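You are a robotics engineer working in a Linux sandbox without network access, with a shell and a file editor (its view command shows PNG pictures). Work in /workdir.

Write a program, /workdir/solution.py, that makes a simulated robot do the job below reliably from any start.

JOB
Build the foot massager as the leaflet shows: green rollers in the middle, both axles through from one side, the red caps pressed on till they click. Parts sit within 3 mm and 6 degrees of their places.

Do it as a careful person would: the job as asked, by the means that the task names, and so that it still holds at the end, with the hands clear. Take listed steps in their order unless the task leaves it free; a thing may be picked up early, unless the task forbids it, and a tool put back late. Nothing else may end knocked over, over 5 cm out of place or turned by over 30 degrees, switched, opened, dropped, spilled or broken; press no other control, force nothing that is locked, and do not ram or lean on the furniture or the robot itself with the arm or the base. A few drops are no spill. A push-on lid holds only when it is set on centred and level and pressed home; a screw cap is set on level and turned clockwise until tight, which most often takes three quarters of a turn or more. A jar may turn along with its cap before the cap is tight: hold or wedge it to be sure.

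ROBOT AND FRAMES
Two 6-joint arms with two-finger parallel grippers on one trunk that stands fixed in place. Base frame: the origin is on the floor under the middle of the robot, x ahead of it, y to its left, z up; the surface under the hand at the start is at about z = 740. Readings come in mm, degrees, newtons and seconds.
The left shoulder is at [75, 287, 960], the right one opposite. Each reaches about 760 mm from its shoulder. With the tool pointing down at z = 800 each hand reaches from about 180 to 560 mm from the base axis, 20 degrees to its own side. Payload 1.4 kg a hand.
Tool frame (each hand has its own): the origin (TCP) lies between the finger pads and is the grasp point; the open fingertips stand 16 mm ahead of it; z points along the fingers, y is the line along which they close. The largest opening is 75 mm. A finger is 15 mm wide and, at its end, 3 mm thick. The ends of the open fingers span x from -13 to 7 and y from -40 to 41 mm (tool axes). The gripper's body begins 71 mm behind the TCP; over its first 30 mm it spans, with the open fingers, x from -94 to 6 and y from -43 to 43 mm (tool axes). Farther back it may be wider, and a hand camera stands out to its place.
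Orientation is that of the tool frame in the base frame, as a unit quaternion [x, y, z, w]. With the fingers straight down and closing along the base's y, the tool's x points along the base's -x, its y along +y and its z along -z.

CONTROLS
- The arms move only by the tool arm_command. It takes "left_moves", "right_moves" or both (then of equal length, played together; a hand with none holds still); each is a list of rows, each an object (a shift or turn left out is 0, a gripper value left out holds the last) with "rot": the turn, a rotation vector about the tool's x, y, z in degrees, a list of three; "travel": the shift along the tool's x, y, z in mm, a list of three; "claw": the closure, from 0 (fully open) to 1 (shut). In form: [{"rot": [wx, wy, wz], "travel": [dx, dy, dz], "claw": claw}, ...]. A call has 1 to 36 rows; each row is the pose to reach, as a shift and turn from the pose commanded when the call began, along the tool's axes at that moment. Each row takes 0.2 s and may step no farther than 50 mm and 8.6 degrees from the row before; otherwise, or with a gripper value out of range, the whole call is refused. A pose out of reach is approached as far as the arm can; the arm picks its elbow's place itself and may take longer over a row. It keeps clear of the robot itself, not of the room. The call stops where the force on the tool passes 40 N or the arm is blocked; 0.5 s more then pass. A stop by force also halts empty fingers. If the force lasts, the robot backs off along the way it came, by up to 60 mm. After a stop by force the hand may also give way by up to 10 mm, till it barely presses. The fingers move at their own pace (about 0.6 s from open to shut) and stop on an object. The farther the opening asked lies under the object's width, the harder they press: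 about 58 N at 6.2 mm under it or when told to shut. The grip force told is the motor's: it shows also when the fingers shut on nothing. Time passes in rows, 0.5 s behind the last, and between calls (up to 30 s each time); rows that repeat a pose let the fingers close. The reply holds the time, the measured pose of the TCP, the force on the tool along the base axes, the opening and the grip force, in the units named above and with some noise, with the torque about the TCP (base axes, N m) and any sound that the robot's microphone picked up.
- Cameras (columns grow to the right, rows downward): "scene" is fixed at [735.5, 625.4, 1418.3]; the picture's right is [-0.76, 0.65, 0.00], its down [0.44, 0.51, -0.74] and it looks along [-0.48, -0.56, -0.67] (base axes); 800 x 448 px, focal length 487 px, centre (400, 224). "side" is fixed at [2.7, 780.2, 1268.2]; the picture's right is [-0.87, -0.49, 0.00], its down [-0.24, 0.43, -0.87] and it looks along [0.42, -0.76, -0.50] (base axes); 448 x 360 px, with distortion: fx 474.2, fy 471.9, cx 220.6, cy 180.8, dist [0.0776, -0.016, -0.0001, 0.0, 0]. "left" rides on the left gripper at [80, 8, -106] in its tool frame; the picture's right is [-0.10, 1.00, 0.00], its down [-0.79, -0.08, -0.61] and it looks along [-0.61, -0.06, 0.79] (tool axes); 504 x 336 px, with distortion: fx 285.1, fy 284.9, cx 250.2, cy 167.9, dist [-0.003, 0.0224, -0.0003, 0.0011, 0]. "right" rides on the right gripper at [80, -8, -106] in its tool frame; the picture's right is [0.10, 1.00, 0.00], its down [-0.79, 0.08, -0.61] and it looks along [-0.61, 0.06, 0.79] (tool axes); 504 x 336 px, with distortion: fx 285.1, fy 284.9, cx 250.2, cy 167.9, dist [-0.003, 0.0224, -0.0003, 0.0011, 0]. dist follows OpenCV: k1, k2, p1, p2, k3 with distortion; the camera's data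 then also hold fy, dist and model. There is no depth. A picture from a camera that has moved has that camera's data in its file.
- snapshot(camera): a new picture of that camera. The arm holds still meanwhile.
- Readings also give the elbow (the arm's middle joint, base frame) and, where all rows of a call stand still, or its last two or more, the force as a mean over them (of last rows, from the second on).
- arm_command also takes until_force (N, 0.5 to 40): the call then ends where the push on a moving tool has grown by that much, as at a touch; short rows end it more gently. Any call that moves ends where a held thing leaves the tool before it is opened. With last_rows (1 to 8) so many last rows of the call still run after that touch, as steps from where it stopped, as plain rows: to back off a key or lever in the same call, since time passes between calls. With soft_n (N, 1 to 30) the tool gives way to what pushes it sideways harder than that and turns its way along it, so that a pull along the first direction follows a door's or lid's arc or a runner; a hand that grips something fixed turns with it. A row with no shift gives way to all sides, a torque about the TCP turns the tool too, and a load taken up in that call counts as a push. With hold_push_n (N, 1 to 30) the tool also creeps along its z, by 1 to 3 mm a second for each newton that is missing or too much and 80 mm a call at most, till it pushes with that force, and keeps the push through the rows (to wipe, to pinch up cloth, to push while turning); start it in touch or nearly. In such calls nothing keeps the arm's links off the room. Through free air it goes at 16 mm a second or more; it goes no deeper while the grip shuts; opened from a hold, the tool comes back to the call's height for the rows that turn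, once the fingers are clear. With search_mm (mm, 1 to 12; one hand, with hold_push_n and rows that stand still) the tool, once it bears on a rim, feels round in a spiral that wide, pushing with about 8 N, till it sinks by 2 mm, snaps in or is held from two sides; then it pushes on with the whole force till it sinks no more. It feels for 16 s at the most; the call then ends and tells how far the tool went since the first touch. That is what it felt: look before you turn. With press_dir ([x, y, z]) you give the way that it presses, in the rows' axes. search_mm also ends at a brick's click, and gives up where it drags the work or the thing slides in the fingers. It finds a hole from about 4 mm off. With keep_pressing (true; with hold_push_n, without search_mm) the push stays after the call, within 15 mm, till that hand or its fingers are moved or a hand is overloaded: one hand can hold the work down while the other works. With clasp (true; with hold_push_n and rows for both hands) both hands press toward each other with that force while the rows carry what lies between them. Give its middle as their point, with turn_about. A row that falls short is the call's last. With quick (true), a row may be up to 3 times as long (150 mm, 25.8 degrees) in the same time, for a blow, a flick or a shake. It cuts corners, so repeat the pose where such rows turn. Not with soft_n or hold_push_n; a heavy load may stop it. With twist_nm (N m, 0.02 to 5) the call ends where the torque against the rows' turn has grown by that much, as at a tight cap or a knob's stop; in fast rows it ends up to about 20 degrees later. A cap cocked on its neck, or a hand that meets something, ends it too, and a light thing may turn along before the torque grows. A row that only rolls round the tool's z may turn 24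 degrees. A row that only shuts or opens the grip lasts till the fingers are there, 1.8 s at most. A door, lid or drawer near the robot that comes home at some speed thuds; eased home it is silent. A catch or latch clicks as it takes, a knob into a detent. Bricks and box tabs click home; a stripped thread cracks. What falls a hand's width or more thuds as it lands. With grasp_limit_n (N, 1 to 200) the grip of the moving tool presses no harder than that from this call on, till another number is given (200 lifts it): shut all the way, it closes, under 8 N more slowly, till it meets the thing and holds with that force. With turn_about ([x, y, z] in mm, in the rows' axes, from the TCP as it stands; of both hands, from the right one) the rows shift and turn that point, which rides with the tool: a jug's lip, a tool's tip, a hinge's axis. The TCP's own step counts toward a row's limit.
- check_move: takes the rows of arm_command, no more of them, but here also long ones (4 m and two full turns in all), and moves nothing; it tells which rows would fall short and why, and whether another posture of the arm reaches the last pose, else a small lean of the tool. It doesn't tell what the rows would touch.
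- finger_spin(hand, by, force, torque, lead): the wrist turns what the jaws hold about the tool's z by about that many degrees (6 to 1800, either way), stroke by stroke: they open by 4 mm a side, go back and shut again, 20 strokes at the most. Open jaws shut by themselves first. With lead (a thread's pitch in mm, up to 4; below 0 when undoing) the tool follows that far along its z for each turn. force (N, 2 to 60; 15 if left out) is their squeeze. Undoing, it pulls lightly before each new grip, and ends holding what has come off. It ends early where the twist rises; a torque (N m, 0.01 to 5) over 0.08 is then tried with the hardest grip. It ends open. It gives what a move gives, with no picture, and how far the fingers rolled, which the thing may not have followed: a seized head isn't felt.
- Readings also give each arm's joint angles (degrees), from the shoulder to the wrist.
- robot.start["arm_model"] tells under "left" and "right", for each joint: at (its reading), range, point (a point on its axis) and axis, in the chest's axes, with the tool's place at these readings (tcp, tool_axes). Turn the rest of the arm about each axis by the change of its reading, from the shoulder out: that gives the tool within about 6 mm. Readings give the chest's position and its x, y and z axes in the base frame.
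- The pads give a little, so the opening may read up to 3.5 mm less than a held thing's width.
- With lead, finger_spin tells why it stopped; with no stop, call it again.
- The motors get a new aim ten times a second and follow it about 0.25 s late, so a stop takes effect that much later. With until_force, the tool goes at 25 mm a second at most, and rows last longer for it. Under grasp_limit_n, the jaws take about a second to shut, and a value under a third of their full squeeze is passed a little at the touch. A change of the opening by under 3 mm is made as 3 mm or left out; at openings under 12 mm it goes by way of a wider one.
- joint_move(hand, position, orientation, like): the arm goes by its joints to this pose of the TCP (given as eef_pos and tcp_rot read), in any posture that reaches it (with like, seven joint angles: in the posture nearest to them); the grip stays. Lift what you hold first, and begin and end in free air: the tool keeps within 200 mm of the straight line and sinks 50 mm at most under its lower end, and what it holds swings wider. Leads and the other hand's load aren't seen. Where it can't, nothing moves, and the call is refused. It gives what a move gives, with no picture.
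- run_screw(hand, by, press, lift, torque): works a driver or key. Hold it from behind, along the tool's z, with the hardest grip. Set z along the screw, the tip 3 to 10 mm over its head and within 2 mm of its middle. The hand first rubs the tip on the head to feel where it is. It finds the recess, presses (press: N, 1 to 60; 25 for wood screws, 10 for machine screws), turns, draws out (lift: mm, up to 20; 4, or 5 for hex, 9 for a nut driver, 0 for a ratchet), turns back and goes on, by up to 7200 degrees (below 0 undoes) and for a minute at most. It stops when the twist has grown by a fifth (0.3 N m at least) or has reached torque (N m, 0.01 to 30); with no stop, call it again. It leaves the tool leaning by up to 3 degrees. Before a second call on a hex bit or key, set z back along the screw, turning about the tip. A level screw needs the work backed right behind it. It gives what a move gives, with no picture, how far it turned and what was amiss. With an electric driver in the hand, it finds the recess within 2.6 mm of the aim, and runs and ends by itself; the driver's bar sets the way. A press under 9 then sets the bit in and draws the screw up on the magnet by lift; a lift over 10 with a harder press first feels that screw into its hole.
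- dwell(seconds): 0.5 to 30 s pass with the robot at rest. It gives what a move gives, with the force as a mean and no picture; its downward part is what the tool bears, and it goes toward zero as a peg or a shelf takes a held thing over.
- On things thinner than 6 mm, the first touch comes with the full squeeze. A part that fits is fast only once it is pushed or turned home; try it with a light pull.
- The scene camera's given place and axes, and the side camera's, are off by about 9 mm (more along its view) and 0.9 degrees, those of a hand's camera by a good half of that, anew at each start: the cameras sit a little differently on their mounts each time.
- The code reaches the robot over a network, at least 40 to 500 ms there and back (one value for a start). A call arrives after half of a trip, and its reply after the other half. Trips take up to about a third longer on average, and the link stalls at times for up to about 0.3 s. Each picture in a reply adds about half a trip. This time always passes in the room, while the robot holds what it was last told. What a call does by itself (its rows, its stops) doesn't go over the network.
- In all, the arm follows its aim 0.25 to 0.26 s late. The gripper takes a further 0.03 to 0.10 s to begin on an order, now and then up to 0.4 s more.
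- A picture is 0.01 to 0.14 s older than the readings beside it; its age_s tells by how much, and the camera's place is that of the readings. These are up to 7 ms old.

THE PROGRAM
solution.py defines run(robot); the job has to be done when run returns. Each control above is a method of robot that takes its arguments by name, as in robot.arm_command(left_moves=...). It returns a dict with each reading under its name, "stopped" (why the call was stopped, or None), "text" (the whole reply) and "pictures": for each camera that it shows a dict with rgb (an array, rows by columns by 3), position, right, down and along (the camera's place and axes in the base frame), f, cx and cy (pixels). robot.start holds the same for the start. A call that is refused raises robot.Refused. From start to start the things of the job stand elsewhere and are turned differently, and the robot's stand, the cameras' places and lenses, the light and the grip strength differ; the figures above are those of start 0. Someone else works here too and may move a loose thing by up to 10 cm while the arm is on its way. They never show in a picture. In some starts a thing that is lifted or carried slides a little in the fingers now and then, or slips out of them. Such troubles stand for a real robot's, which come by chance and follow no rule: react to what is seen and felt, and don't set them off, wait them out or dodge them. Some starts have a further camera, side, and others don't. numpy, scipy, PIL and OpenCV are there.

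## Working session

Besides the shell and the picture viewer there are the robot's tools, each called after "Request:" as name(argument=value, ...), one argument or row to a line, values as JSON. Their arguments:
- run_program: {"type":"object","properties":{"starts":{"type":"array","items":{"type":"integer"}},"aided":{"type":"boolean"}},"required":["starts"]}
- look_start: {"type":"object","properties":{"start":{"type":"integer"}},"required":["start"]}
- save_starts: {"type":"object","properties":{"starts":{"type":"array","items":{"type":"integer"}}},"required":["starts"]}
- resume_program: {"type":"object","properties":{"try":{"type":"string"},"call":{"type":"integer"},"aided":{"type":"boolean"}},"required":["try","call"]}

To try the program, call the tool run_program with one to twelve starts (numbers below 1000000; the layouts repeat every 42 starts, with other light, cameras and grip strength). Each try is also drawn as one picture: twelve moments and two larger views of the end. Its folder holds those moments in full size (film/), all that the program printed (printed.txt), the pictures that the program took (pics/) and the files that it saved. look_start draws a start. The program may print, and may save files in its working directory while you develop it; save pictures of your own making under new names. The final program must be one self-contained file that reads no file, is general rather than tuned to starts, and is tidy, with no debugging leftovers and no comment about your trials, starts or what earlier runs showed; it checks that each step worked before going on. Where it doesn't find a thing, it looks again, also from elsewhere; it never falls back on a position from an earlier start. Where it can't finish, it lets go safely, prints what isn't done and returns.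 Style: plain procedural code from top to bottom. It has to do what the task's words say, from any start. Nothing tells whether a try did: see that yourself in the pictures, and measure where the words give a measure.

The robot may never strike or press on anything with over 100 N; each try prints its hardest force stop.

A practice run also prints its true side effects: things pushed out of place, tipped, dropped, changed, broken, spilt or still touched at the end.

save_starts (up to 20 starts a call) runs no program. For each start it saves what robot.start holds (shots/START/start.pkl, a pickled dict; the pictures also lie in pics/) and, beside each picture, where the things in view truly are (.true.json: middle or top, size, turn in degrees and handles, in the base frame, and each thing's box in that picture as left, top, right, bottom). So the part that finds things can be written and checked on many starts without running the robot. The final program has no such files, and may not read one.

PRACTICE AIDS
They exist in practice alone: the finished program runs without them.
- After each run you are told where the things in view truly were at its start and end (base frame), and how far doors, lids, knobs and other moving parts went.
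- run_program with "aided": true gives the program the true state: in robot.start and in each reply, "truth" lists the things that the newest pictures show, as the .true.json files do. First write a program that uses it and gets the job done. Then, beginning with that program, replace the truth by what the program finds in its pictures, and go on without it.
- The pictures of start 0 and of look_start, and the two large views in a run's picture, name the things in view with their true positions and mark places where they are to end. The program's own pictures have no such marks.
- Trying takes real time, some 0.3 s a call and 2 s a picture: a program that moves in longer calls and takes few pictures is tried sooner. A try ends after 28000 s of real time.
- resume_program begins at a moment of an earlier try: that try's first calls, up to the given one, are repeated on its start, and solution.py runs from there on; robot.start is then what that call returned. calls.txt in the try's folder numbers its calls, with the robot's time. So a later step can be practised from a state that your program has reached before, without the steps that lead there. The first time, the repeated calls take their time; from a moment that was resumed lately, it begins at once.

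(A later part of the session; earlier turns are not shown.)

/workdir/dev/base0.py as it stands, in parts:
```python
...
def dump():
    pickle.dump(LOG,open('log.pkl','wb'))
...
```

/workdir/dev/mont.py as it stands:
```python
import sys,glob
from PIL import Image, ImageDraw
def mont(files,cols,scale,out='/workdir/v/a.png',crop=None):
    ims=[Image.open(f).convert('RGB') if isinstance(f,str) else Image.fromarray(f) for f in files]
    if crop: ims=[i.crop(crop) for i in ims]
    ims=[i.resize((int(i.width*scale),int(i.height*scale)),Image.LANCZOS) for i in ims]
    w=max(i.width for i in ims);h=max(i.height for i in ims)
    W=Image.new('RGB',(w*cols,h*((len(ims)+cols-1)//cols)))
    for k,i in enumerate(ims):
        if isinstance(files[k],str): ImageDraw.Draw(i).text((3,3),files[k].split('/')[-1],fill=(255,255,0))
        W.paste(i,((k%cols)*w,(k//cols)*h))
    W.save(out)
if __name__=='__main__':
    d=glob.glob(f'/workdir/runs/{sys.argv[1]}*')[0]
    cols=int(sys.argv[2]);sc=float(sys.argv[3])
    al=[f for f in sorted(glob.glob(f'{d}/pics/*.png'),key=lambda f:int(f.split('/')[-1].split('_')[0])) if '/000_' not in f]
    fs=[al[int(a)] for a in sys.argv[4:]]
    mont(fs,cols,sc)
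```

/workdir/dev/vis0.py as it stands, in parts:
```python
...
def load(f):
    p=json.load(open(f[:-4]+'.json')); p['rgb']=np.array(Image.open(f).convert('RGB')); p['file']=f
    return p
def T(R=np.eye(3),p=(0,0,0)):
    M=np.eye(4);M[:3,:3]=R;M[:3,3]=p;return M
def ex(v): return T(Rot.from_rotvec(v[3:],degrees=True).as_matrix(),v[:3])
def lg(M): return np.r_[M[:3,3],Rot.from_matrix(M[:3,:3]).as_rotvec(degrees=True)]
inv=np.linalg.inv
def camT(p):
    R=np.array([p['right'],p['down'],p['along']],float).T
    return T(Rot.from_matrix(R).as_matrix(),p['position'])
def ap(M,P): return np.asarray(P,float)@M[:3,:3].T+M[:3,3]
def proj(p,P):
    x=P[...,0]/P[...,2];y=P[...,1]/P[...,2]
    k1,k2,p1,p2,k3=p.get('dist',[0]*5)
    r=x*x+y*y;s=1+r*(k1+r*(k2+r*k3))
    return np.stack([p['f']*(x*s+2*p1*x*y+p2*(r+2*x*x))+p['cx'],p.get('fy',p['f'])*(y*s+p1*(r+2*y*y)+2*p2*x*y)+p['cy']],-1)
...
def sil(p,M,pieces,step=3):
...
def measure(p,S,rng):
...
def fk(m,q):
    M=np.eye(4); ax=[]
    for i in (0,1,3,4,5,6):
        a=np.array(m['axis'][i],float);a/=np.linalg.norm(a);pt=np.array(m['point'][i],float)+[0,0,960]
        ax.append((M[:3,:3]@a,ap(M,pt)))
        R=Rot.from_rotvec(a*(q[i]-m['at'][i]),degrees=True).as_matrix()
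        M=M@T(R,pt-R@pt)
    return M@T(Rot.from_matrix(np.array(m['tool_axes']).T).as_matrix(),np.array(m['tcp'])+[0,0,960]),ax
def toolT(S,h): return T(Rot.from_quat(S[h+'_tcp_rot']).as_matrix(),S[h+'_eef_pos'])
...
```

```bash
cd /workdir/dev; cat > t3.py <<'E'
from vis0 import *
D=[pickle.load(open(f'cal{s}.pkl','rb')) for s in (25,33,18)]
P=[]
for k,(st,F,o) in enumerate(D):
    for p in o: p['ci']=2*k+(p['cam']=='right'); P.append(p)
# params: 11 geometry (core), r cheek, r base, z0, 6 biases
g=np.r_[G,0,0,0,np.zeros(6)]
def pieces(g):
    r,rb=g[11],g[12]
    L,W,H,t,a1,b1,a2,b2,a3,wb,hb=g[:11]
    prof=[(W/2-r,r),(W/2-r,H-b1-.2*r),(W/2-a2-.7*r,H-b2-.7*r),(W/2-a1-.2*r,H-r)]
    prof=prof+[(-y,z) for y,z in prof]
    out=[np.array([(s*x,y,z) for x in (L/2-r,L/2-t+r) for y,z in prof]) for s in (1,-1)]
    out.append(np.array([(x,y,z) for x in(-L/2+t,L/2-t) for y in(-wb/2+rb,wb/2-rb) for z in (rb+g[13],hb-rb)]))
    return out
def res(p,g,v):
    pc=pieces(g);S=p['Sm'];V=np.concatenate(pc);o=np.array([0,16,32])[S[:,0].astype(int)]
    X=V[o+S[:,1].astype(int)]*(1-S[:,3:4])+V[o+S[:,2].astype(int)]*S[:,3:4]
    Xc=ap(p['M']@ex(v),X)
    return ((proj(p,Xc)-p['q'])*S[:,6:8]).sum(1)+np.where(S[:,0]<2,g[11],g[12])*p['f']/Xc[:,2]*np.linalg.norm(Xc,axis=1)/Xc[:,2]+g[14+p['ci']]
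for it in range(7):
    A=np.eye(20)*.1;b=np.zeros(20);A[0,0]+=1e6;keep=[];al=[]
    for p in P:
        if it in(2,4):
            S=sil(p,p['M'],pieces(g));o=measure(p,S,3);k=~np.isnan(o);p['Sm']=S[k];p['q']=S[k,4:6]+o[k,None]*S[k,6:8]
        r=res(p,g,np.zeros(6));w=1/np.sqrt(1+(r/.3)**2);al.append(r)
        Jg=np.array([(res(p,g+e*.01,np.zeros(6))-r)/.01 for e in np.eye(20)]).T*w[:,None]
        Jv=np.array([(res(p,g,e*.01)-r)/.01 for e in np.eye(6)]).T*w[:,None]
        Pi=np.linalg.pinv(Jv);N=Jg-Jv@(Pi@Jg);A+=N.T@N;b-=N.T@(r*w);keep.append((Pi,Jg,r*w))
    d=np.linalg.solve(A,b);g+=d
    for p,(Pi,Jg,r) in zip(P,keep): p['M']=p['M']@ex(-Pi@(r+Jg@d))
    print(g,np.median(abs(np.concatenate(al))))
pickle.dump((D,g),open('calall.pkl','wb'))
E
export OMP_NUM_THREADS=1; time python3 t3.py
```

```text
[152.   140.    52.26  13.52  14.    13.85   3.78   5.23   0.   136.48   5.69   0.97   0.39   1.17   0.13   0.2    0.12   0.19   0.12   0.15] 0.09771199287455538
[152.   139.9   52.19  13.56  13.96  13.93   3.84   5.26   0.   136.4    5.62   1.19   0.46   1.6    0.13   0.24   0.14   0.19   0.14   0.16] 0.07925366203300062
[152.   139.87  52.24  13.54  13.96  13.9    3.87   5.19   0.   136.35   5.66   1.28   0.46   1.92   0.17   0.28   0.18   0.22   0.19   0.2 ] 0.07792284666711588
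[152.   139.86  52.28  13.54  13.96  13.89   3.88   5.17   0.   136.33   5.71   1.31   0.47   2.03   0.19   0.29   0.2    0.22   0.21   0.21] 0.07624656702634977
[152.   139.86  52.29  13.54  13.96  13.89   3.89   5.16   0.   136.33   5.71   1.32   0.46   2.08   0.19   0.3    0.2    0.23   0.21   0.2 ] 0.07528408959830864
[152.   139.87  52.3   13.53  13.97  13.89   3.89   5.16   0.   136.33   5.72   1.32   0.46   2.09   0.19   0.3    0.2    0.23   0.21   0.2 ] 0.0750680172872034
[152.   139.87  52.3   13.53  13.97  13.9    3.89   5.15   0.   136.33   5.72   1.32   0.46   2.1    0.19   0.3    0.21   0.23   0.21   0.2 ] 0.0749660569714001
real	0m12.538s
user	0m10.574s
sys	0m1.389s
```

```bash
cd /workdir/dev; cat > t4.py <<'E'
from vis0 import *
D,g=pickle.load(open('calall.pkl','rb'))
P=[p for st,F,o in D for p in o]
def rect(fn,us,vs,ok):
    acc=[]
    U,V=np.meshgrid(us,vs)
    for p in P:
        for s in (1,-1):
            M=p['M']@np.diag([s,s,1,1.]); c=inv(M)[:3,3]
            if not ok(c): continue
            uv=proj(p,ap(M,fn(U,V))).astype(np.float32)
            im=cv2.remap(p['rgb'],uv[...,0],uv[...,1],cv2.INTER_CUBIC).astype(float)
            rel=(im[...,0]-im[...,2])/(im.sum(2)+20)
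            im=im/np.median(im[rel>.15],0)*[170,130,80]; im[abs(rel)<.06]=np.nan
            acc.append(im)
    print(len(acc))
    im=np.nan_to_num(np.nanmedian(acc,0)).clip(0,255).astype(np.uint8)
    for x in range(int(us[0]),int(us[-1])):
        if x%10==0: im[:,np.argmin(abs(us-x))][::4]=(0,0,255)
    for y in range(int(min(vs)),int(max(vs))):
        if y%10==0: im[np.argmin(abs(vs-y))][::4]=(0,0,255)
    return im
st=np.arange
a=rect(lambda U,V:np.stack([0*U+76,U,V],-1),st(-75,75,.125),st(58,-4,-.125),lambda c:(c[0]-76)/(c[2]-35)>.45)
b=rect(lambda U,V:np.stack([0*U+62.3,U,V],-1),st(-75,75,.125),st(58,-4,-.125),lambda c:(62-c[0])/(c[2]-35)>.7 and abs(c[1])<120)
c=rect(lambda U,V:np.stack([V,U,0*U+52.3],-1),st(-75,75,.125),st(85,55,-.125),lambda c:abs(c[0]-69)<40)
Image.fromarray(np.vstack([a,b,c])).save('/workdir/v/a.png')
E
python3 t4.py 2>/dev/null
cat > t5.py <<'E'
from vis0 import *
D,g=pickle.load(open('calall.pkl','rb'))
for st,F,o in D:
  for h in ('left','right'):
    P=[p for p in o if p['cam']==h]; m=st['arm_model'][h]
    X=inv(toolT(st,h))@camT(st['pictures'][h])
    for p in P:
        p['fk'],p['ax']=fk(m,p['S'][h+'_joint angles'])
        # gravity torques, N m : masses at forearm, wrist, hand
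        ax=p['ax'];ms=[(1.0,(ax[1][1]+ax[2][1])/2,2),(1.0,(ax[2][1]+ax[3][1])/2,3),(.4,ax[4][1],4),(.9,ap(p['fk'],[-35,0,-110]),6)]
        p['tau']=np.array([sum(mm*9.81e-3*np.cross(r-pt,[0,0,-1])@a for mm,r,n in ms if i<n) for i,(a,pt) in enumerate(ax)])
        p['dq']=np.sign(np.delete(np.array(p['S'][h+'_joint angles'])-p['prev'][h+'_joint angles'],2))
    print(h,'fk vs read',np.abs([lg(inv(p['fk'])@toolT(p['S'],h)) for p in P]).max(0))
    def res(v,mode):
        out=[]
        for p in P:
            d=v[:6]+(mode>0)*v[12:18]*p['tau']+(mode>1)*v[18:24]*p['dq']
            E=np.eye(4)
            for (a,pt),x in zip(p['ax'],d):
                R=Rot.from_rotvec(a*x,degrees=True).as_matrix();E=E@T(R,pt-R@pt)
            C=E@camT(p)@ex(v[6:12])
            out.append(lg(inv(F@ex([v[24],v[25],1.5,0,0,v[26]]))@C@p['M']@T(p=[0,0,0]))*[1,1,1,3,3,3])
        return np.r_[np.ravel(out),v[:6]*.1,v[6:12]*[.1,.1,.1,1,1,1],v[12:24]*.3,v[24:]*2]
    for mode in (0,1,2):
        r=least_squares(res,np.zeros(27),args=(mode,),loss='soft_l1')
        e=r.fun[:6*len(P)].reshape(-1,6)/[1,1,1,3,3,3]
        print(mode,'rms',e.std(0),'off',r.x[:6],'cam',r.x[6:12],'comp',r.x[12:18] if mode else '','bl',r.x[18:24] if mode>1 else '')
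E
export OMP_NUM_THREADS=1; time python3 t5.py
```

```text
left fk vs read [0.47 0.45 0.61 0.13 0.21 0.12]
0 rms [0.76 1.18 0.57 0.21 0.22 0.15] off [-0.07  0.09  0.29 -1.65 -0.59 -2.15] cam [-0.43  4.02 -1.18  0.29 -0.33 -0.2 ] comp  bl 
1 rms [0.77 0.78 0.47 0.13 0.21 0.16] off [ 0.11 -2.52 -2.5  -1.41 -0.61 -1.95] cam [-0.36  1.3   2.77  0.48 -0.3  -0.19] comp [0.   0.17 0.72 1.22 1.8  0.38] bl 
2 rms [0.49 0.56 0.45 0.13 0.22 0.08] off [ 0.11 -2.25 -2.58 -1.4  -0.63 -2.13] cam [-0.41  1.46  2.18  0.47 -0.28 -0.21] comp [0.   0.16 0.7  1.24 1.85 0.09] bl [-0.13 -0.02 -0.03  0.01 -0.04 -0.01]
right fk vs read [0.56 0.55 0.62 0.14 0.15 0.14]
0 rms [1.6  1.19 0.74 0.28 0.23 0.16] off [ 0.27  0.74 -0.23  2.07  3.02 -0.83] cam [ 1.38  1.52 -6.58 -0.12 -0.25 -0.25] comp  bl 
1 rms [1.47 1.18 0.74 0.29 0.28 0.16] off [-0.19  2.7  -7.69  2.32  2.7  -1.35] cam [ 1.5   4.23 -8.15 -0.36 -0.33 -0.31] comp [ 0.   -0.09  1.41  0.01 -4.19  0.44] bl 
2 rms [1.37 0.97 0.62 0.28 0.26 0.1 ] off [-0.21  2.52 -7.21  2.2   2.75 -0.83] cam [ 1.23  5.21 -9.61 -0.34 -0.31 -0.35] comp [ 0.   -0.06  1.32 -0.34 -3.24  0.09] bl [-0.13 -0.03  0.04 -0.    0.   -0.05]
left fk vs read [0.61 0.6  0.41 0.12 0.13 0.14]
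0 rms [1.11 1.25 0.68 0.17 0.27 0.16] off [-1.38 -0.22  1.13  3.66  0.66  2.62] cam [-2.51  1.19 -4.72  0.24  0.37  0.44] comp  bl 
1 rms [0.84 1.29 0.67 0.19 0.22 0.18] off [-1.49  0.95  0.74  4.13  0.63  2.4 ] cam [-3.04  1.02 -4.48  0.1   0.46  0.47] comp [-0.   -0.05 -0.15  0.66 -1.55  1.61] bl 
2 rms [0.68 0.89 0.51 0.19 0.2  0.1 ] off [-1.55  1.06 -0.91  4.41  0.6   2.55] cam [-3.15  0.84 -4.5   0.14  0.45  0.5 ] comp [ 0.   -0.02  0.07  0.49 -1.2   1.3 ] bl [-0.17 -0.05  0.05 -0.03  0.01 -0.02]
right fk vs read [0.49 0.56 0.6  0.11 0.16 0.16]
0 rms [1.38 0.79 0.7  0.18 0.1  0.18] off [ 0.46  0.66  0.95 -1.4   2.01 -3.29] cam [ 2.36  3.15 -6.66 -0.01  0.3   0.17] comp  bl 
1 rms [1.17 0.76 0.75 0.11 0.11 0.18] off [ 0.44  0.94 -1.27 -0.65  1.98 -3.44] cam [ 2.73  1.86 -4.69 -0.13  0.33  0.16] comp [ 0.    0.    0.27  1.2  -1.33 -0.68] bl 
2 rms [0.73 0.59 0.61 0.12 0.1  0.11] off [ 0.48  0.56 -2.09 -0.53  1.97 -3.26] cam [ 2.2   1.58 -5.03 -0.13  0.33  0.11] comp [ 0.    0.06  0.41  0.95 -1.06 -0.56] bl [-0.14 -0.08 -0.01 -0.02 -0.01 -0.07]
left fk vs read [0.52 0.44 0.69 0.18 0.11 0.13]
0 rms [1.07 1.   0.71 0.15 0.11 0.17] off [-0.59  0.62 -0.55  1.37 -0.13 -2.55] cam [-1.78  1.72  8.65  0.25  0.4   0.38] comp  bl 
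1 rms [0.93 0.9  0.68 0.13 0.11 0.18] off [-0.53  0.84 -4.94  1.5  -0.15 -2.36] cam [-1.62  2.04  8.44  0.21  0.45  0.41] comp [-0.    0.01  0.88  0.2  -1.16  0.77] bl 
2 rms [0.64 0.79 0.58 0.12 0.1  0.09] off [-0.52  1.4  -4.69  1.56 -0.16 -2.52] cam [-1.8   2.53  7.38  0.22  0.44  0.42] comp [ 0.   -0.01  0.73  0.21 -1.06 -0.15] bl [-0.16  0.02  0.07 -0.   -0.05 -0.05]
right fk vs read [0.51 0.71 0.46 0.11 0.19 0.18]
0 rms [0.49 1.18 0.64 0.12 0.11 0.16] off [ 0.8   0.34 -0.17 -1.35  1.76  3.67] cam [ 0.29 -1.73 -1.08 -0.04 -0.52 -0.48] comp  bl 
1 rms [0.44 1.2  0.42 0.16 0.15 0.16] off [ 1.19 -5.28  1.48 -1.23  2.15  4.31] cam [ 0.06 -8.11  7.02  0.19 -0.43 -0.47] comp [-0.    0.31  0.07  0.78  4.17 -0.22] bl 
2 rms [0.39 0.89 0.36 0.15 0.15 0.11] off [ 1.15 -5.34  2.56 -1.37  2.14  4.17] cam [ 0.58 -8.1   6.53  0.2  -0.56 -0.29] comp [ 0.    0.31 -0.12  0.69  4.03 -0.08] bl [-0.13 -0.06 -0.06 -0.04 -0.04 -0.02]bash:  1733 Killed                     python3 t4.py 2> /dev/null

real	0m44.095s
user	0m43.384s
sys	0m0.259s
```

View /workdir/v/a.png

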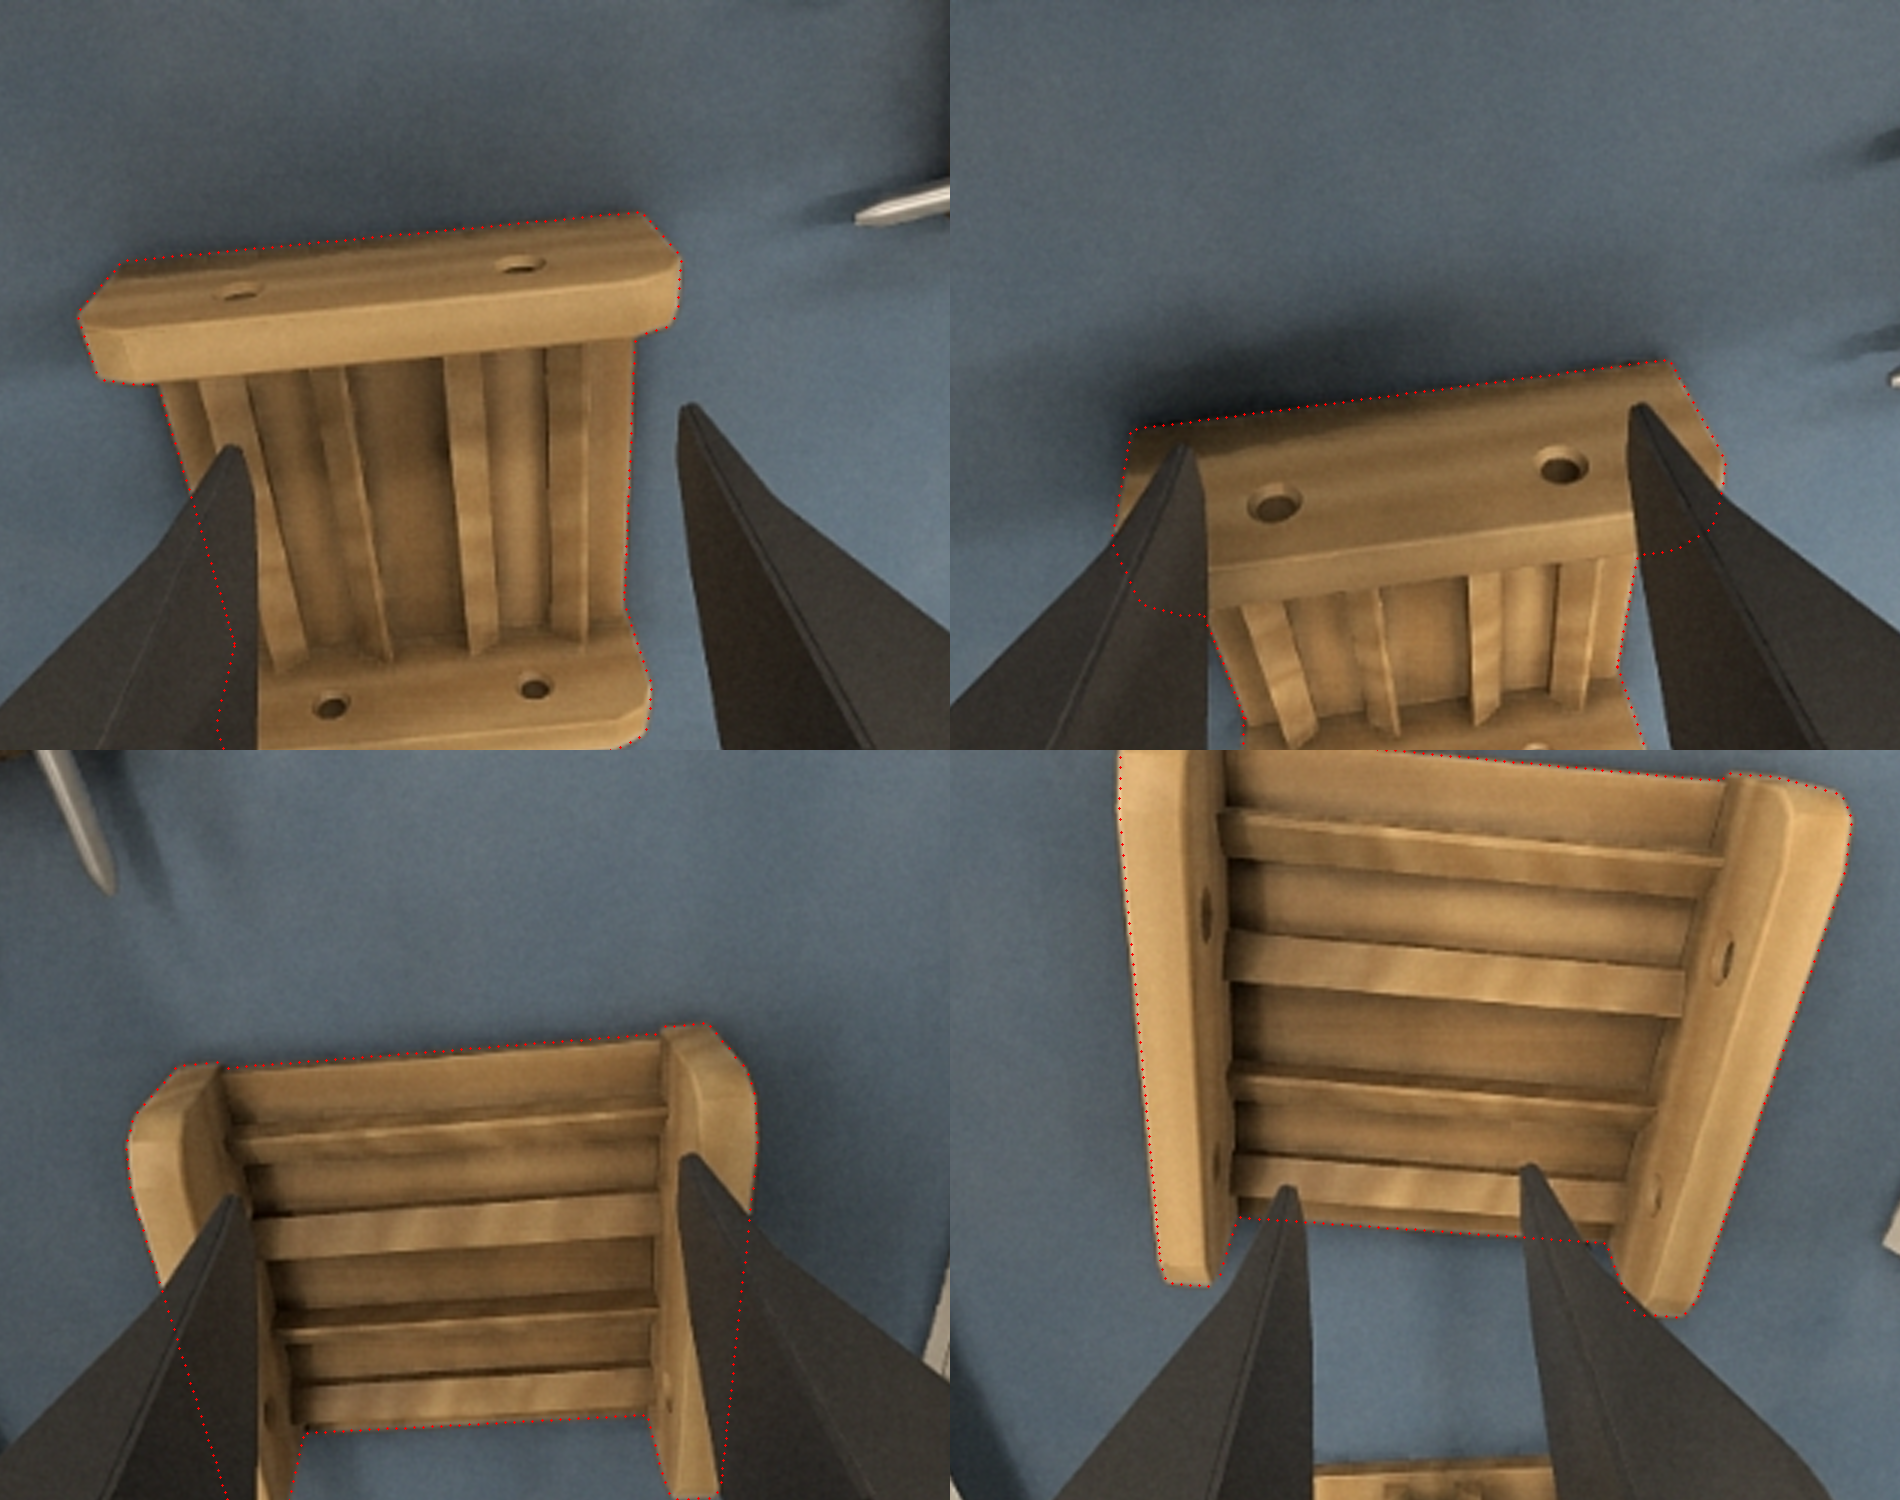

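```bash
cd /workdir/dev; sed -i 's/acc.append(im)/acc.append(im.astype(np.float16))/; s/\.125/.2/g; s/    print(len(acc))/    print(len(acc)); acc=acc[::max(1,len(acc)\/\/30)]/' t4.py; sed -i 's/Image.fromarray(np.vstack(\[a,b,c\]))/Image.fromarray(cv2.resize(np.vstack([a,b,c]),None,fx=1.6,fy=1.6))/' t4.py; python3 t4.py 2>/dev/null
```

```text
1
35
110
```

View /workdir/v/a.png

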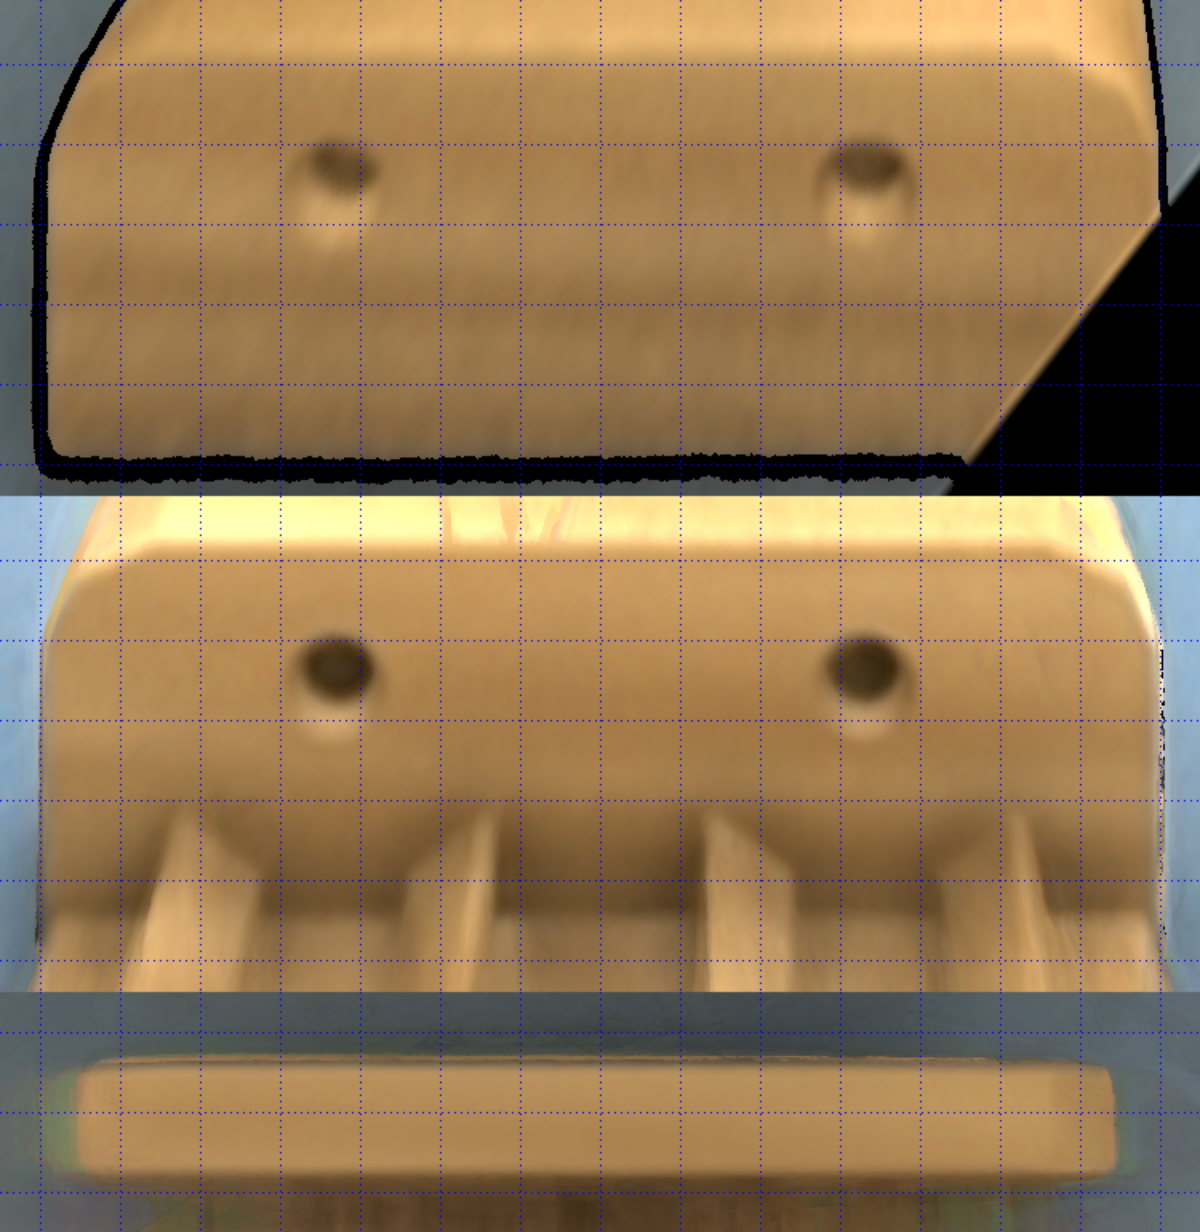

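```bash
cd /workdir/dev; cat > kin0.py <<'E'
import time, pickle
import numpy as np
from scipy.spatial.transform import Rotation as Rot
np.set_printoptions(precision=2, suppress=True, linewidth=200)
inv=np.linalg.inv
def T(R=np.eye(3),p=(0,0,0)):
    M=np.eye(4);M[:3,:3]=R;M[:3,3]=p;return M
def ex(v): return T(Rot.from_rotvec(v[3:],degrees=True).as_matrix(),v[:3])
def lg(M): return np.r_[M[:3,3],Rot.from_matrix(M[:3,:3]).as_rotvec(degrees=True)]
def ap(M,P): return np.asarray(P,float)@M[:3,:3].T+M[:3,3]
LOG=[];S={};CMD={};J=[0,1,3,4,5,6]
def note(r,tag=''):
    S.update({k:v for k,v in r.items() if k!='pictures'})
    r={k:v for k,v in r.items() if k not in('scene','left','right','side')}
    r['cmd']=dict(CMD)
    LOG.append((tag,r)); return r
def fk(h,q):
    m=S['arm_model'][h];M=np.eye(4);ax=[]
    for k,i in enumerate(J):
        a=np.array(m['axis'][i],float);a/=np.linalg.norm(a);pt=np.array(m['point'][i],float)+[0,0,960]
        ax.append((M[:3,:3]@a,ap(M,pt)))
        R=Rot.from_rotvec(a*(q[k]-m['at'][i]),degrees=True).as_matrix();M=M@T(R,pt-R@pt)
    M=M@T(Rot.from_matrix(np.array(m['tool_axes']).T).as_matrix(),np.array(m['tcp'])+[0,0,960])
    return M,np.array([np.r_[np.cross(a,M[:3,3]-pt)*np.pi/180,a] for a,pt in ax]).T
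def ik(h,G,q):
    q=np.array(q,float)
    for i in range(30):
        M,Jc=fk(h,q);e=np.r_[G[:3,3]-M[:3,3],lg(G@inv(M))[3:]]
        d=np.linalg.solve(Jc,e);q+=d/max(1,abs(d).max()/15)
        if abs(d).max()<1e-4:break
    return q
def qr(h): return np.array(S[h+'_joint angles'])[J]
def tool(h): return T(Rot.from_quat(S[h+'_tcp_rot']).as_matrix(),S[h+'_eef_pos'])
def down(yaw=0,pitch=0,roll=0):
    return Rot.from_euler('ZYX',[yaw,-pitch,roll],degrees=True).as_matrix()@np.diag([-1.,1,-1])
def send(robot,h,G,claw=None,hold=0,tag='',step=25,**k):
    d=lg(inv(CMD[h])@G);n=int(max(1,np.ceil(np.linalg.norm(d[:3])/step),np.ceil(np.linalg.norm(d[3:])/7)))
    rows=[dict(travel=(d[:3]*i/n).tolist(),rot=(d[3:]*i/n).tolist(),**({} if claw is None else {'claw':claw})) for i in list(range(1,n+1))+[n]*hold]
    CMD[h]=G
    r=note(robot.arm_command(**{h+'_moves':rows},**k),tag)
    if r['stopped'] or 'out of reach' in r['text']: print(tag,r['stopped'],[l for l in r['text'].split('\n') if 'reach' in l]); CMD[h]=tool(h)
    return r
def snap(robot,c,tag=''): return note(robot.snapshot(camera=c),tag)
def look(robot,h,tgt,dist,heading,pitch,ang=30,tag='',claw=None,roll=0):
    R=down(heading,pitch,roll);a=np.radians(ang)
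    p=np.array(tgt,float)-R@(np.array([80,0,-106.])+dist*np.array([-np.sin(a),0,np.cos(a)]))
    send(robot,h,T(R,p),claw,1,tag);snap(robot,h,tag)
def begin(robot):
    note(robot.start,'start')
    for h in('left','right'): CMD[h]=tool(h)
def dump(): pickle.dump(LOG,open('log.pkl','wb'))
E
cat > e4.py <<'E'
def run(robot):
    begin(robot)
    for h,G in (('left',T(down(-90,15),[430,170,830])),('right',T(down(90,0),[400,-120,840]))):
        send(robot,h,G); q0=ik(h,G,qr(h))
        for a in [3,0,0,-.2,-.4,-.6,-.8,-1,-1.2,-1.4,-1.6,-1.8,-2,-3,0,0,.2,.4,.6,.8,1,1.2,1.4,1.6,1.8,2,1,2,.5,2,0,1.2,-.2]:
            send(robot,h,fk(h,q0+a)[0],tag='fr')
        send(robot,h,T(down(0),[300,300 if h=='left' else -300,930]))
    if S['truth'][0]['centre'][0]==427:
        send(robot,'left',T(down(0),[330,60,900]))
        send(robot,'left',T(down(0),[380,150,850]),0)
        look(robot,'right',[395,170,880],260,90,5,22,'finger')
        look(robot,'right',[395,170,880],260,90,18,22,'finger')
        send(robot,'left',T(down(0,0,35),[380,150,850]),1,3)
        look(robot,'right',[395,150,880],240,90,18,22,'finger')
        look(robot,'right',[395,150,880],240,90,5,22,'finger')
        send(robot,'left',T(down(-80,25),[420,60,850]),.5,3)
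        look(robot,'right',[420,70,880],260,90,10,22,'finger')
        send(robot,'left',T(down(0),[330,300,900]),0)
        send(robot,'right',T(down(0),[330,-250,900]),0)
        for tg,hd,pt,ds in (([401,-220,772],0,-15,200),([401,-290,772],0,-15,200),([341,-290,761],0,-15,190),([401,-290,772],90,0,210),([476,-290,772],90,0,210),([341,-290,761],90,0,190),([341,-290,761],45,10,190),([401,-290,772],45,0,260),([401,-290,772],-45,0,260)):
            look(robot,'right',tg,ds,hd,pt,30,'tray')
        for tg,hd,pt,ds in (([330,221,760],0,-15,240),([330,221,760],0,0,200),([330,221,760],-45,0,240),([330,250,760],-90,0,240),([357,300,760],-90,0,190)):
            look(robot,'left',tg,ds,hd,pt,30,'rack')
        send(robot,'left',T(down(0),[330,100,900]),0)
        look(robot,'left',[670,-170,800],190,-5,12,33,'leaf')
    dump()
E
cat kin0.py e4.py > ../solution.py
```

```text
(no output)
```

Request:
run_program(
  starts=[25,33],
  aided=true,
)

```text
start 25: the program ran to its end; ended at 123 s after 117 calls; force stops 0; side effects: none; picture: runs/008_start25/film.png
truly, at the start (base frame, mm): massager frame middle [427.0, 30.0, 767.0], turned 95.0 degrees; ribbed roller middle [476.0, -220.0, 772.0], turned 65.0 degrees; studded roller middle [476.0, -360.0, 772.0], turned -96.0 degrees; ribbed roller middle [401.0, -290.0, 772.0], turned -145.0 degrees; ribbed roller middle [401.0, -360.0, 772.0], turned -158.0 degrees; studded roller middle [401.0, -220.0, 772.0], turned -12.0 degrees; ribbed roller middle [476.0, -290.0, 772.0], turned -95.0 degrees; steel axle middle [303.0, 221.0, 760.0], turned 0.0 degrees; steel axle middle [357.0, 221.0, 760.0], turned 0.0 degrees; axle cap middle [341.0, -261.0, 761.0], turned 90.0 degrees; axle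 cap middle [341.0, -321.0, 761.0], turned 90.0 degrees
truly, at the end (base frame, mm): massager frame middle [427.0, 30.0, 767.0], turned 95.0 degrees; ribbed roller middle [476.0, -220.0, 772.0], turned 65.0 degrees; studded roller middle [476.0, -360.0, 772.0], turned -96.0 degrees; ribbed roller middle [401.0, -290.0, 772.0], turned -145.0 degrees; ribbed roller middle [401.0, -360.0, 772.0], turned -158.0 degrees; studded roller middle [401.0, -220.0, 772.0], turned -12.0 degrees; ribbed roller middle [476.0, -290.0, 772.0], turned -95.0 degrees; steel axle middle [303.0, 221.0, 760.0], turned 0.0 degrees; steel axle middle [357.0, 221.0, 760.0], turned 0.0 degrees; axle cap middle [341.0, -261.0, 761.0], turned 90.0 degrees; axle cap middle [341.0, -321.0, 761.0], turned 90.0 degrees; leaflet middle [729.0, -25.0, 873.0], turned -95.0 degrees
finger None ['right hand out of reach, approached as far as the arm can: row 13 (row 13: joint 4 at its end (1 is at the shoulder); short by 23.0 mm and 5.0 degrees)']
finger None ['right hand out of reach, approached as far as the arm can: row 1 (row 1: joint 4 at its end (1 is at the shoulder); short by 13.0 mm and 3.0 degrees)']
 None ['left hand out of reach, approached as far as the arm can: row 3 (row 3: the arm would meet the other arm; short by 1.0 mm and 8.0 degrees)']
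finger None ['right hand out of reach, approached as far as the arm can: row 1 (row 1: the arm would meet the other arm; short by 22.0 mm and 7.0 degrees)']
finger None ['right hand out of reach, approached as far as the arm can: row 1 (row 1: joint 4 at its end (1 is at the shoulder); short by 24.0 mm and 5.0 degrees)']
 None ['left hand out of reach, approached as far as the arm can: row 1 (row 1: the arm would meet the other arm; short by 8.0 mm and 7.0 degrees)']
finger None ['right hand out of reach, approached as far as the arm can: row 1 (row 1: joint 4 at its end (1 is at the shoulder); short by 11.0 mm and 5.0 degrees)']
leaf None ['left hand out of reach, approached as far as the arm can: row 7 (row 7: joint 4 at its end (1 is at the shoulder); short by 16.0 mm and 0.0 degrees)']

start 33: the program ran to its end; ended at 77 s after 70 calls; force stops 0; side effects: none; picture: runs/008_start33/film.png
truly, at the start (base frame, mm): massager frame middle [376.0, 42.0, 767.0], turned 157.0 degrees; ribbed roller middle [526.0, -170.0, 772.0], turned 65.0 degrees; studded roller middle [526.0, -310.0, 772.0], turned -96.0 degrees; ribbed roller middle [451.0, -240.0, 772.0], turned -145.0 degrees; ribbed roller middle [451.0, -310.0, 772.0], turned -158.0 degrees; studded roller middle [451.0, -170.0, 772.0], turned -12.0 degrees; ribbed roller middle [526.0, -240.0, 772.0], turned -96.0 degrees; steel axle middle [354.0, 271.0, 760.0], turned 0.0 degrees; steel axle middle [408.0, 271.0, 760.0], turned 0.0 degrees; axle cap middle [391.0, -211.0, 761.0], turned 90.0 degrees; axle cap middle [391.0, -271.0, 761.0], turned 90.0 degrees
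truly, at the end (base frame, mm): massager frame middle [376.0, 42.0, 767.0], turned 157.0 degrees; ribbed roller middle [526.0, -170.0, 772.0], turned 65.0 degrees; studded roller middle [526.0, -310.0, 772.0], turned -96.0 degrees; ribbed roller middle [451.0, -240.0, 772.0], turned -145.0 degrees; ribbed roller middle [451.0, -310.0, 772.0], turned -158.0 degrees; studded roller middle [451.0, -170.0, 772.0], turned -12.0 degrees; ribbed roller middle [526.0, -240.0, 772.0], turned -96.0 degrees; steel axle middle [354.0, 271.0, 760.0], turned 0.0 degrees; steel axle middle [408.0, 271.0, 760.0], turned 0.0 degrees; axle cap middle [391.0, -211.0, 761.0], turned 90.0 degrees; axle cap middle [391.0, -271.0, 761.0], turned 90.0 degrees
```

```bash
cd /workdir/dev; cat > t6.py <<'E'
from kin0 import *
import kin0
from PIL import Image, ImageDraw
W=Image.new('RGB',(1500,800),'white');D=ImageDraw.Draw(W)
for k,s in enumerate((25,33)):
    L=pickle.load(open(f'/workdir/runs/008_start{s}/log.pkl','rb'))
    S.update(L[0][1]); fr=[r for t,r in L if t=='fr']
    for n,(h,rs) in enumerate((('left',fr[:33]),('right',fr[33:]))):
        Q=[];C=[]
        for r in rs:
            S.update(r); Q.append(ik(h,tool(h),qr(h))); C.append(ik(h,r['cmd'][h],qr(h)))
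        Q=np.array(Q);C=np.array(C);U=C-Q
        print(s,h,Q[0]); print(' up ',U[0],U[23:26].mean(0),U[27],U[29],U[31]); print(' dn ',U[1],U[10:13].mean(0),U[13],U[30],U[32])
        for j in range(6):
            ox,oy=125+250*j,100+200*(2*k+n); c=C[:,j]-C[1,j];q=Q[:,j]-C[1,j]
            D.line([(ox-90,oy+90),(ox+90,oy-90)],fill='grey')
            D.line([(ox+30*a,oy-30*b) for a,b in zip(c,q)],fill='red')
            for a,b in zip(c,q): D.ellipse([ox+30*a-1,oy-30*b-1,ox+30*a+1,oy-30*b+1],fill='blue')
W.save('/workdir/v/b.png')
E
python3 t6.py; python3 mont.py 008_start25 4 0.95 0 1 2 4 5 6 7 8 9 10 11 14 15 17 18 19
```

```text
25 left [ 22.35  34.05 100.52  48.02  78.64 -67.34]
 up  [-0.08  0.48  0.39  0.48  0.21  0.24] [0.23 0.63 0.37 0.14 0.29 0.42] [0.14 0.65 0.38 0.31 0.18 0.07] [0.06 0.72 0.7  0.29 0.21 0.12] [0.4  0.26 0.52 0.04 0.34 0.35]
 dn  [-0.5  -0.88  0.11 -0.73 -0.71 -0.54] [-0.22 -1.07  0.23 -0.86 -0.52 -0.29] [-0.18 -1.04 -0.05 -0.68 -0.32 -0.14] [-0.21 -0.82 -0.58 -0.67 -0.44 -0.43] [-0.61 -0.98 -0.54 -0.49 -0.62 -0.74]
25 right [ 35.98  37.33  93.49  56.67  92.47 -53.94]
 up  [ 0.4   1.17 -0.21  0.54  0.53  0.32] [0.24 0.7  0.11 0.53 0.38 0.24] [0.35 0.66 0.17 0.72 0.18 0.2 ] [0.49 0.65 0.74 0.16 0.16 0.5 ] [0.66 0.01 0.76 0.33 0.24 0.64]
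 dn  [-0.27 -0.56 -1.08 -0.37 -0.52 -0.44] [-0.25 -0.85 -0.56 -0.17 -0.36 -0.28] [-0.35 -0.8  -0.7  -0.39 -0.23 -0.11] [-0.16 -1.21 -0.15 -0.55 -0.39 -0.  ] [-0.3  -1.15 -0.7  -0.12 -0.36 -0.14]
33 left [ 21.77  33.78 100.79  47.89  78.31 -67.66]
 up  [0.5  0.76 0.11 0.62 0.54 0.56] [0.33 0.39 0.46 0.04 0.47 0.46] [0.45 0.68 0.28 0.24 0.03 0.56] [0.25 0.49 0.67 0.14 0.18 0.35] [ 0.45 -0.04  0.05  0.62  0.24  0.1 ]
 dn  [-0.26 -0.39 -0.95 -0.24 -0.19 -0.14] [-0.12 -0.92 -0.44 -0.27 -0.11 -0.23] [-0.19 -0.94 -0.44 -0.48 -0.39 -0.29] [-0.21 -1.17 -0.5  -0.55 -0.39 -0.41] [-0.18 -0.69 -0.7  -0.25 -0.24 -0.29]
33 right [ 36.13  37.81  93.15  56.5   92.7  -54.26]
 up  [0.26 0.69 0.14 0.7  0.29 0.65] [0.29 0.68 0.2  0.25 0.33 0.58] [0.2  0.56 0.2  0.14 0.53 0.29] [0.53 0.59 0.04 0.52 0.43 0.47] [0.44 0.13 0.65 0.06 0.32 0.5 ]
 dn  [-0.22 -0.85 -0.54 -0.56 -0.16 -0.06] [-0.31 -0.95 -0.28 -0.44 -0.31 -0.46] [-0.17 -1.16 -0.24 -0.6  -0.25 -0.25] [-0.33 -1.07 -0.81 -0.17 -0.29 -0.33] [-0.53 -0.96 -0.46 -0.41 -0.45 -0.45]
```

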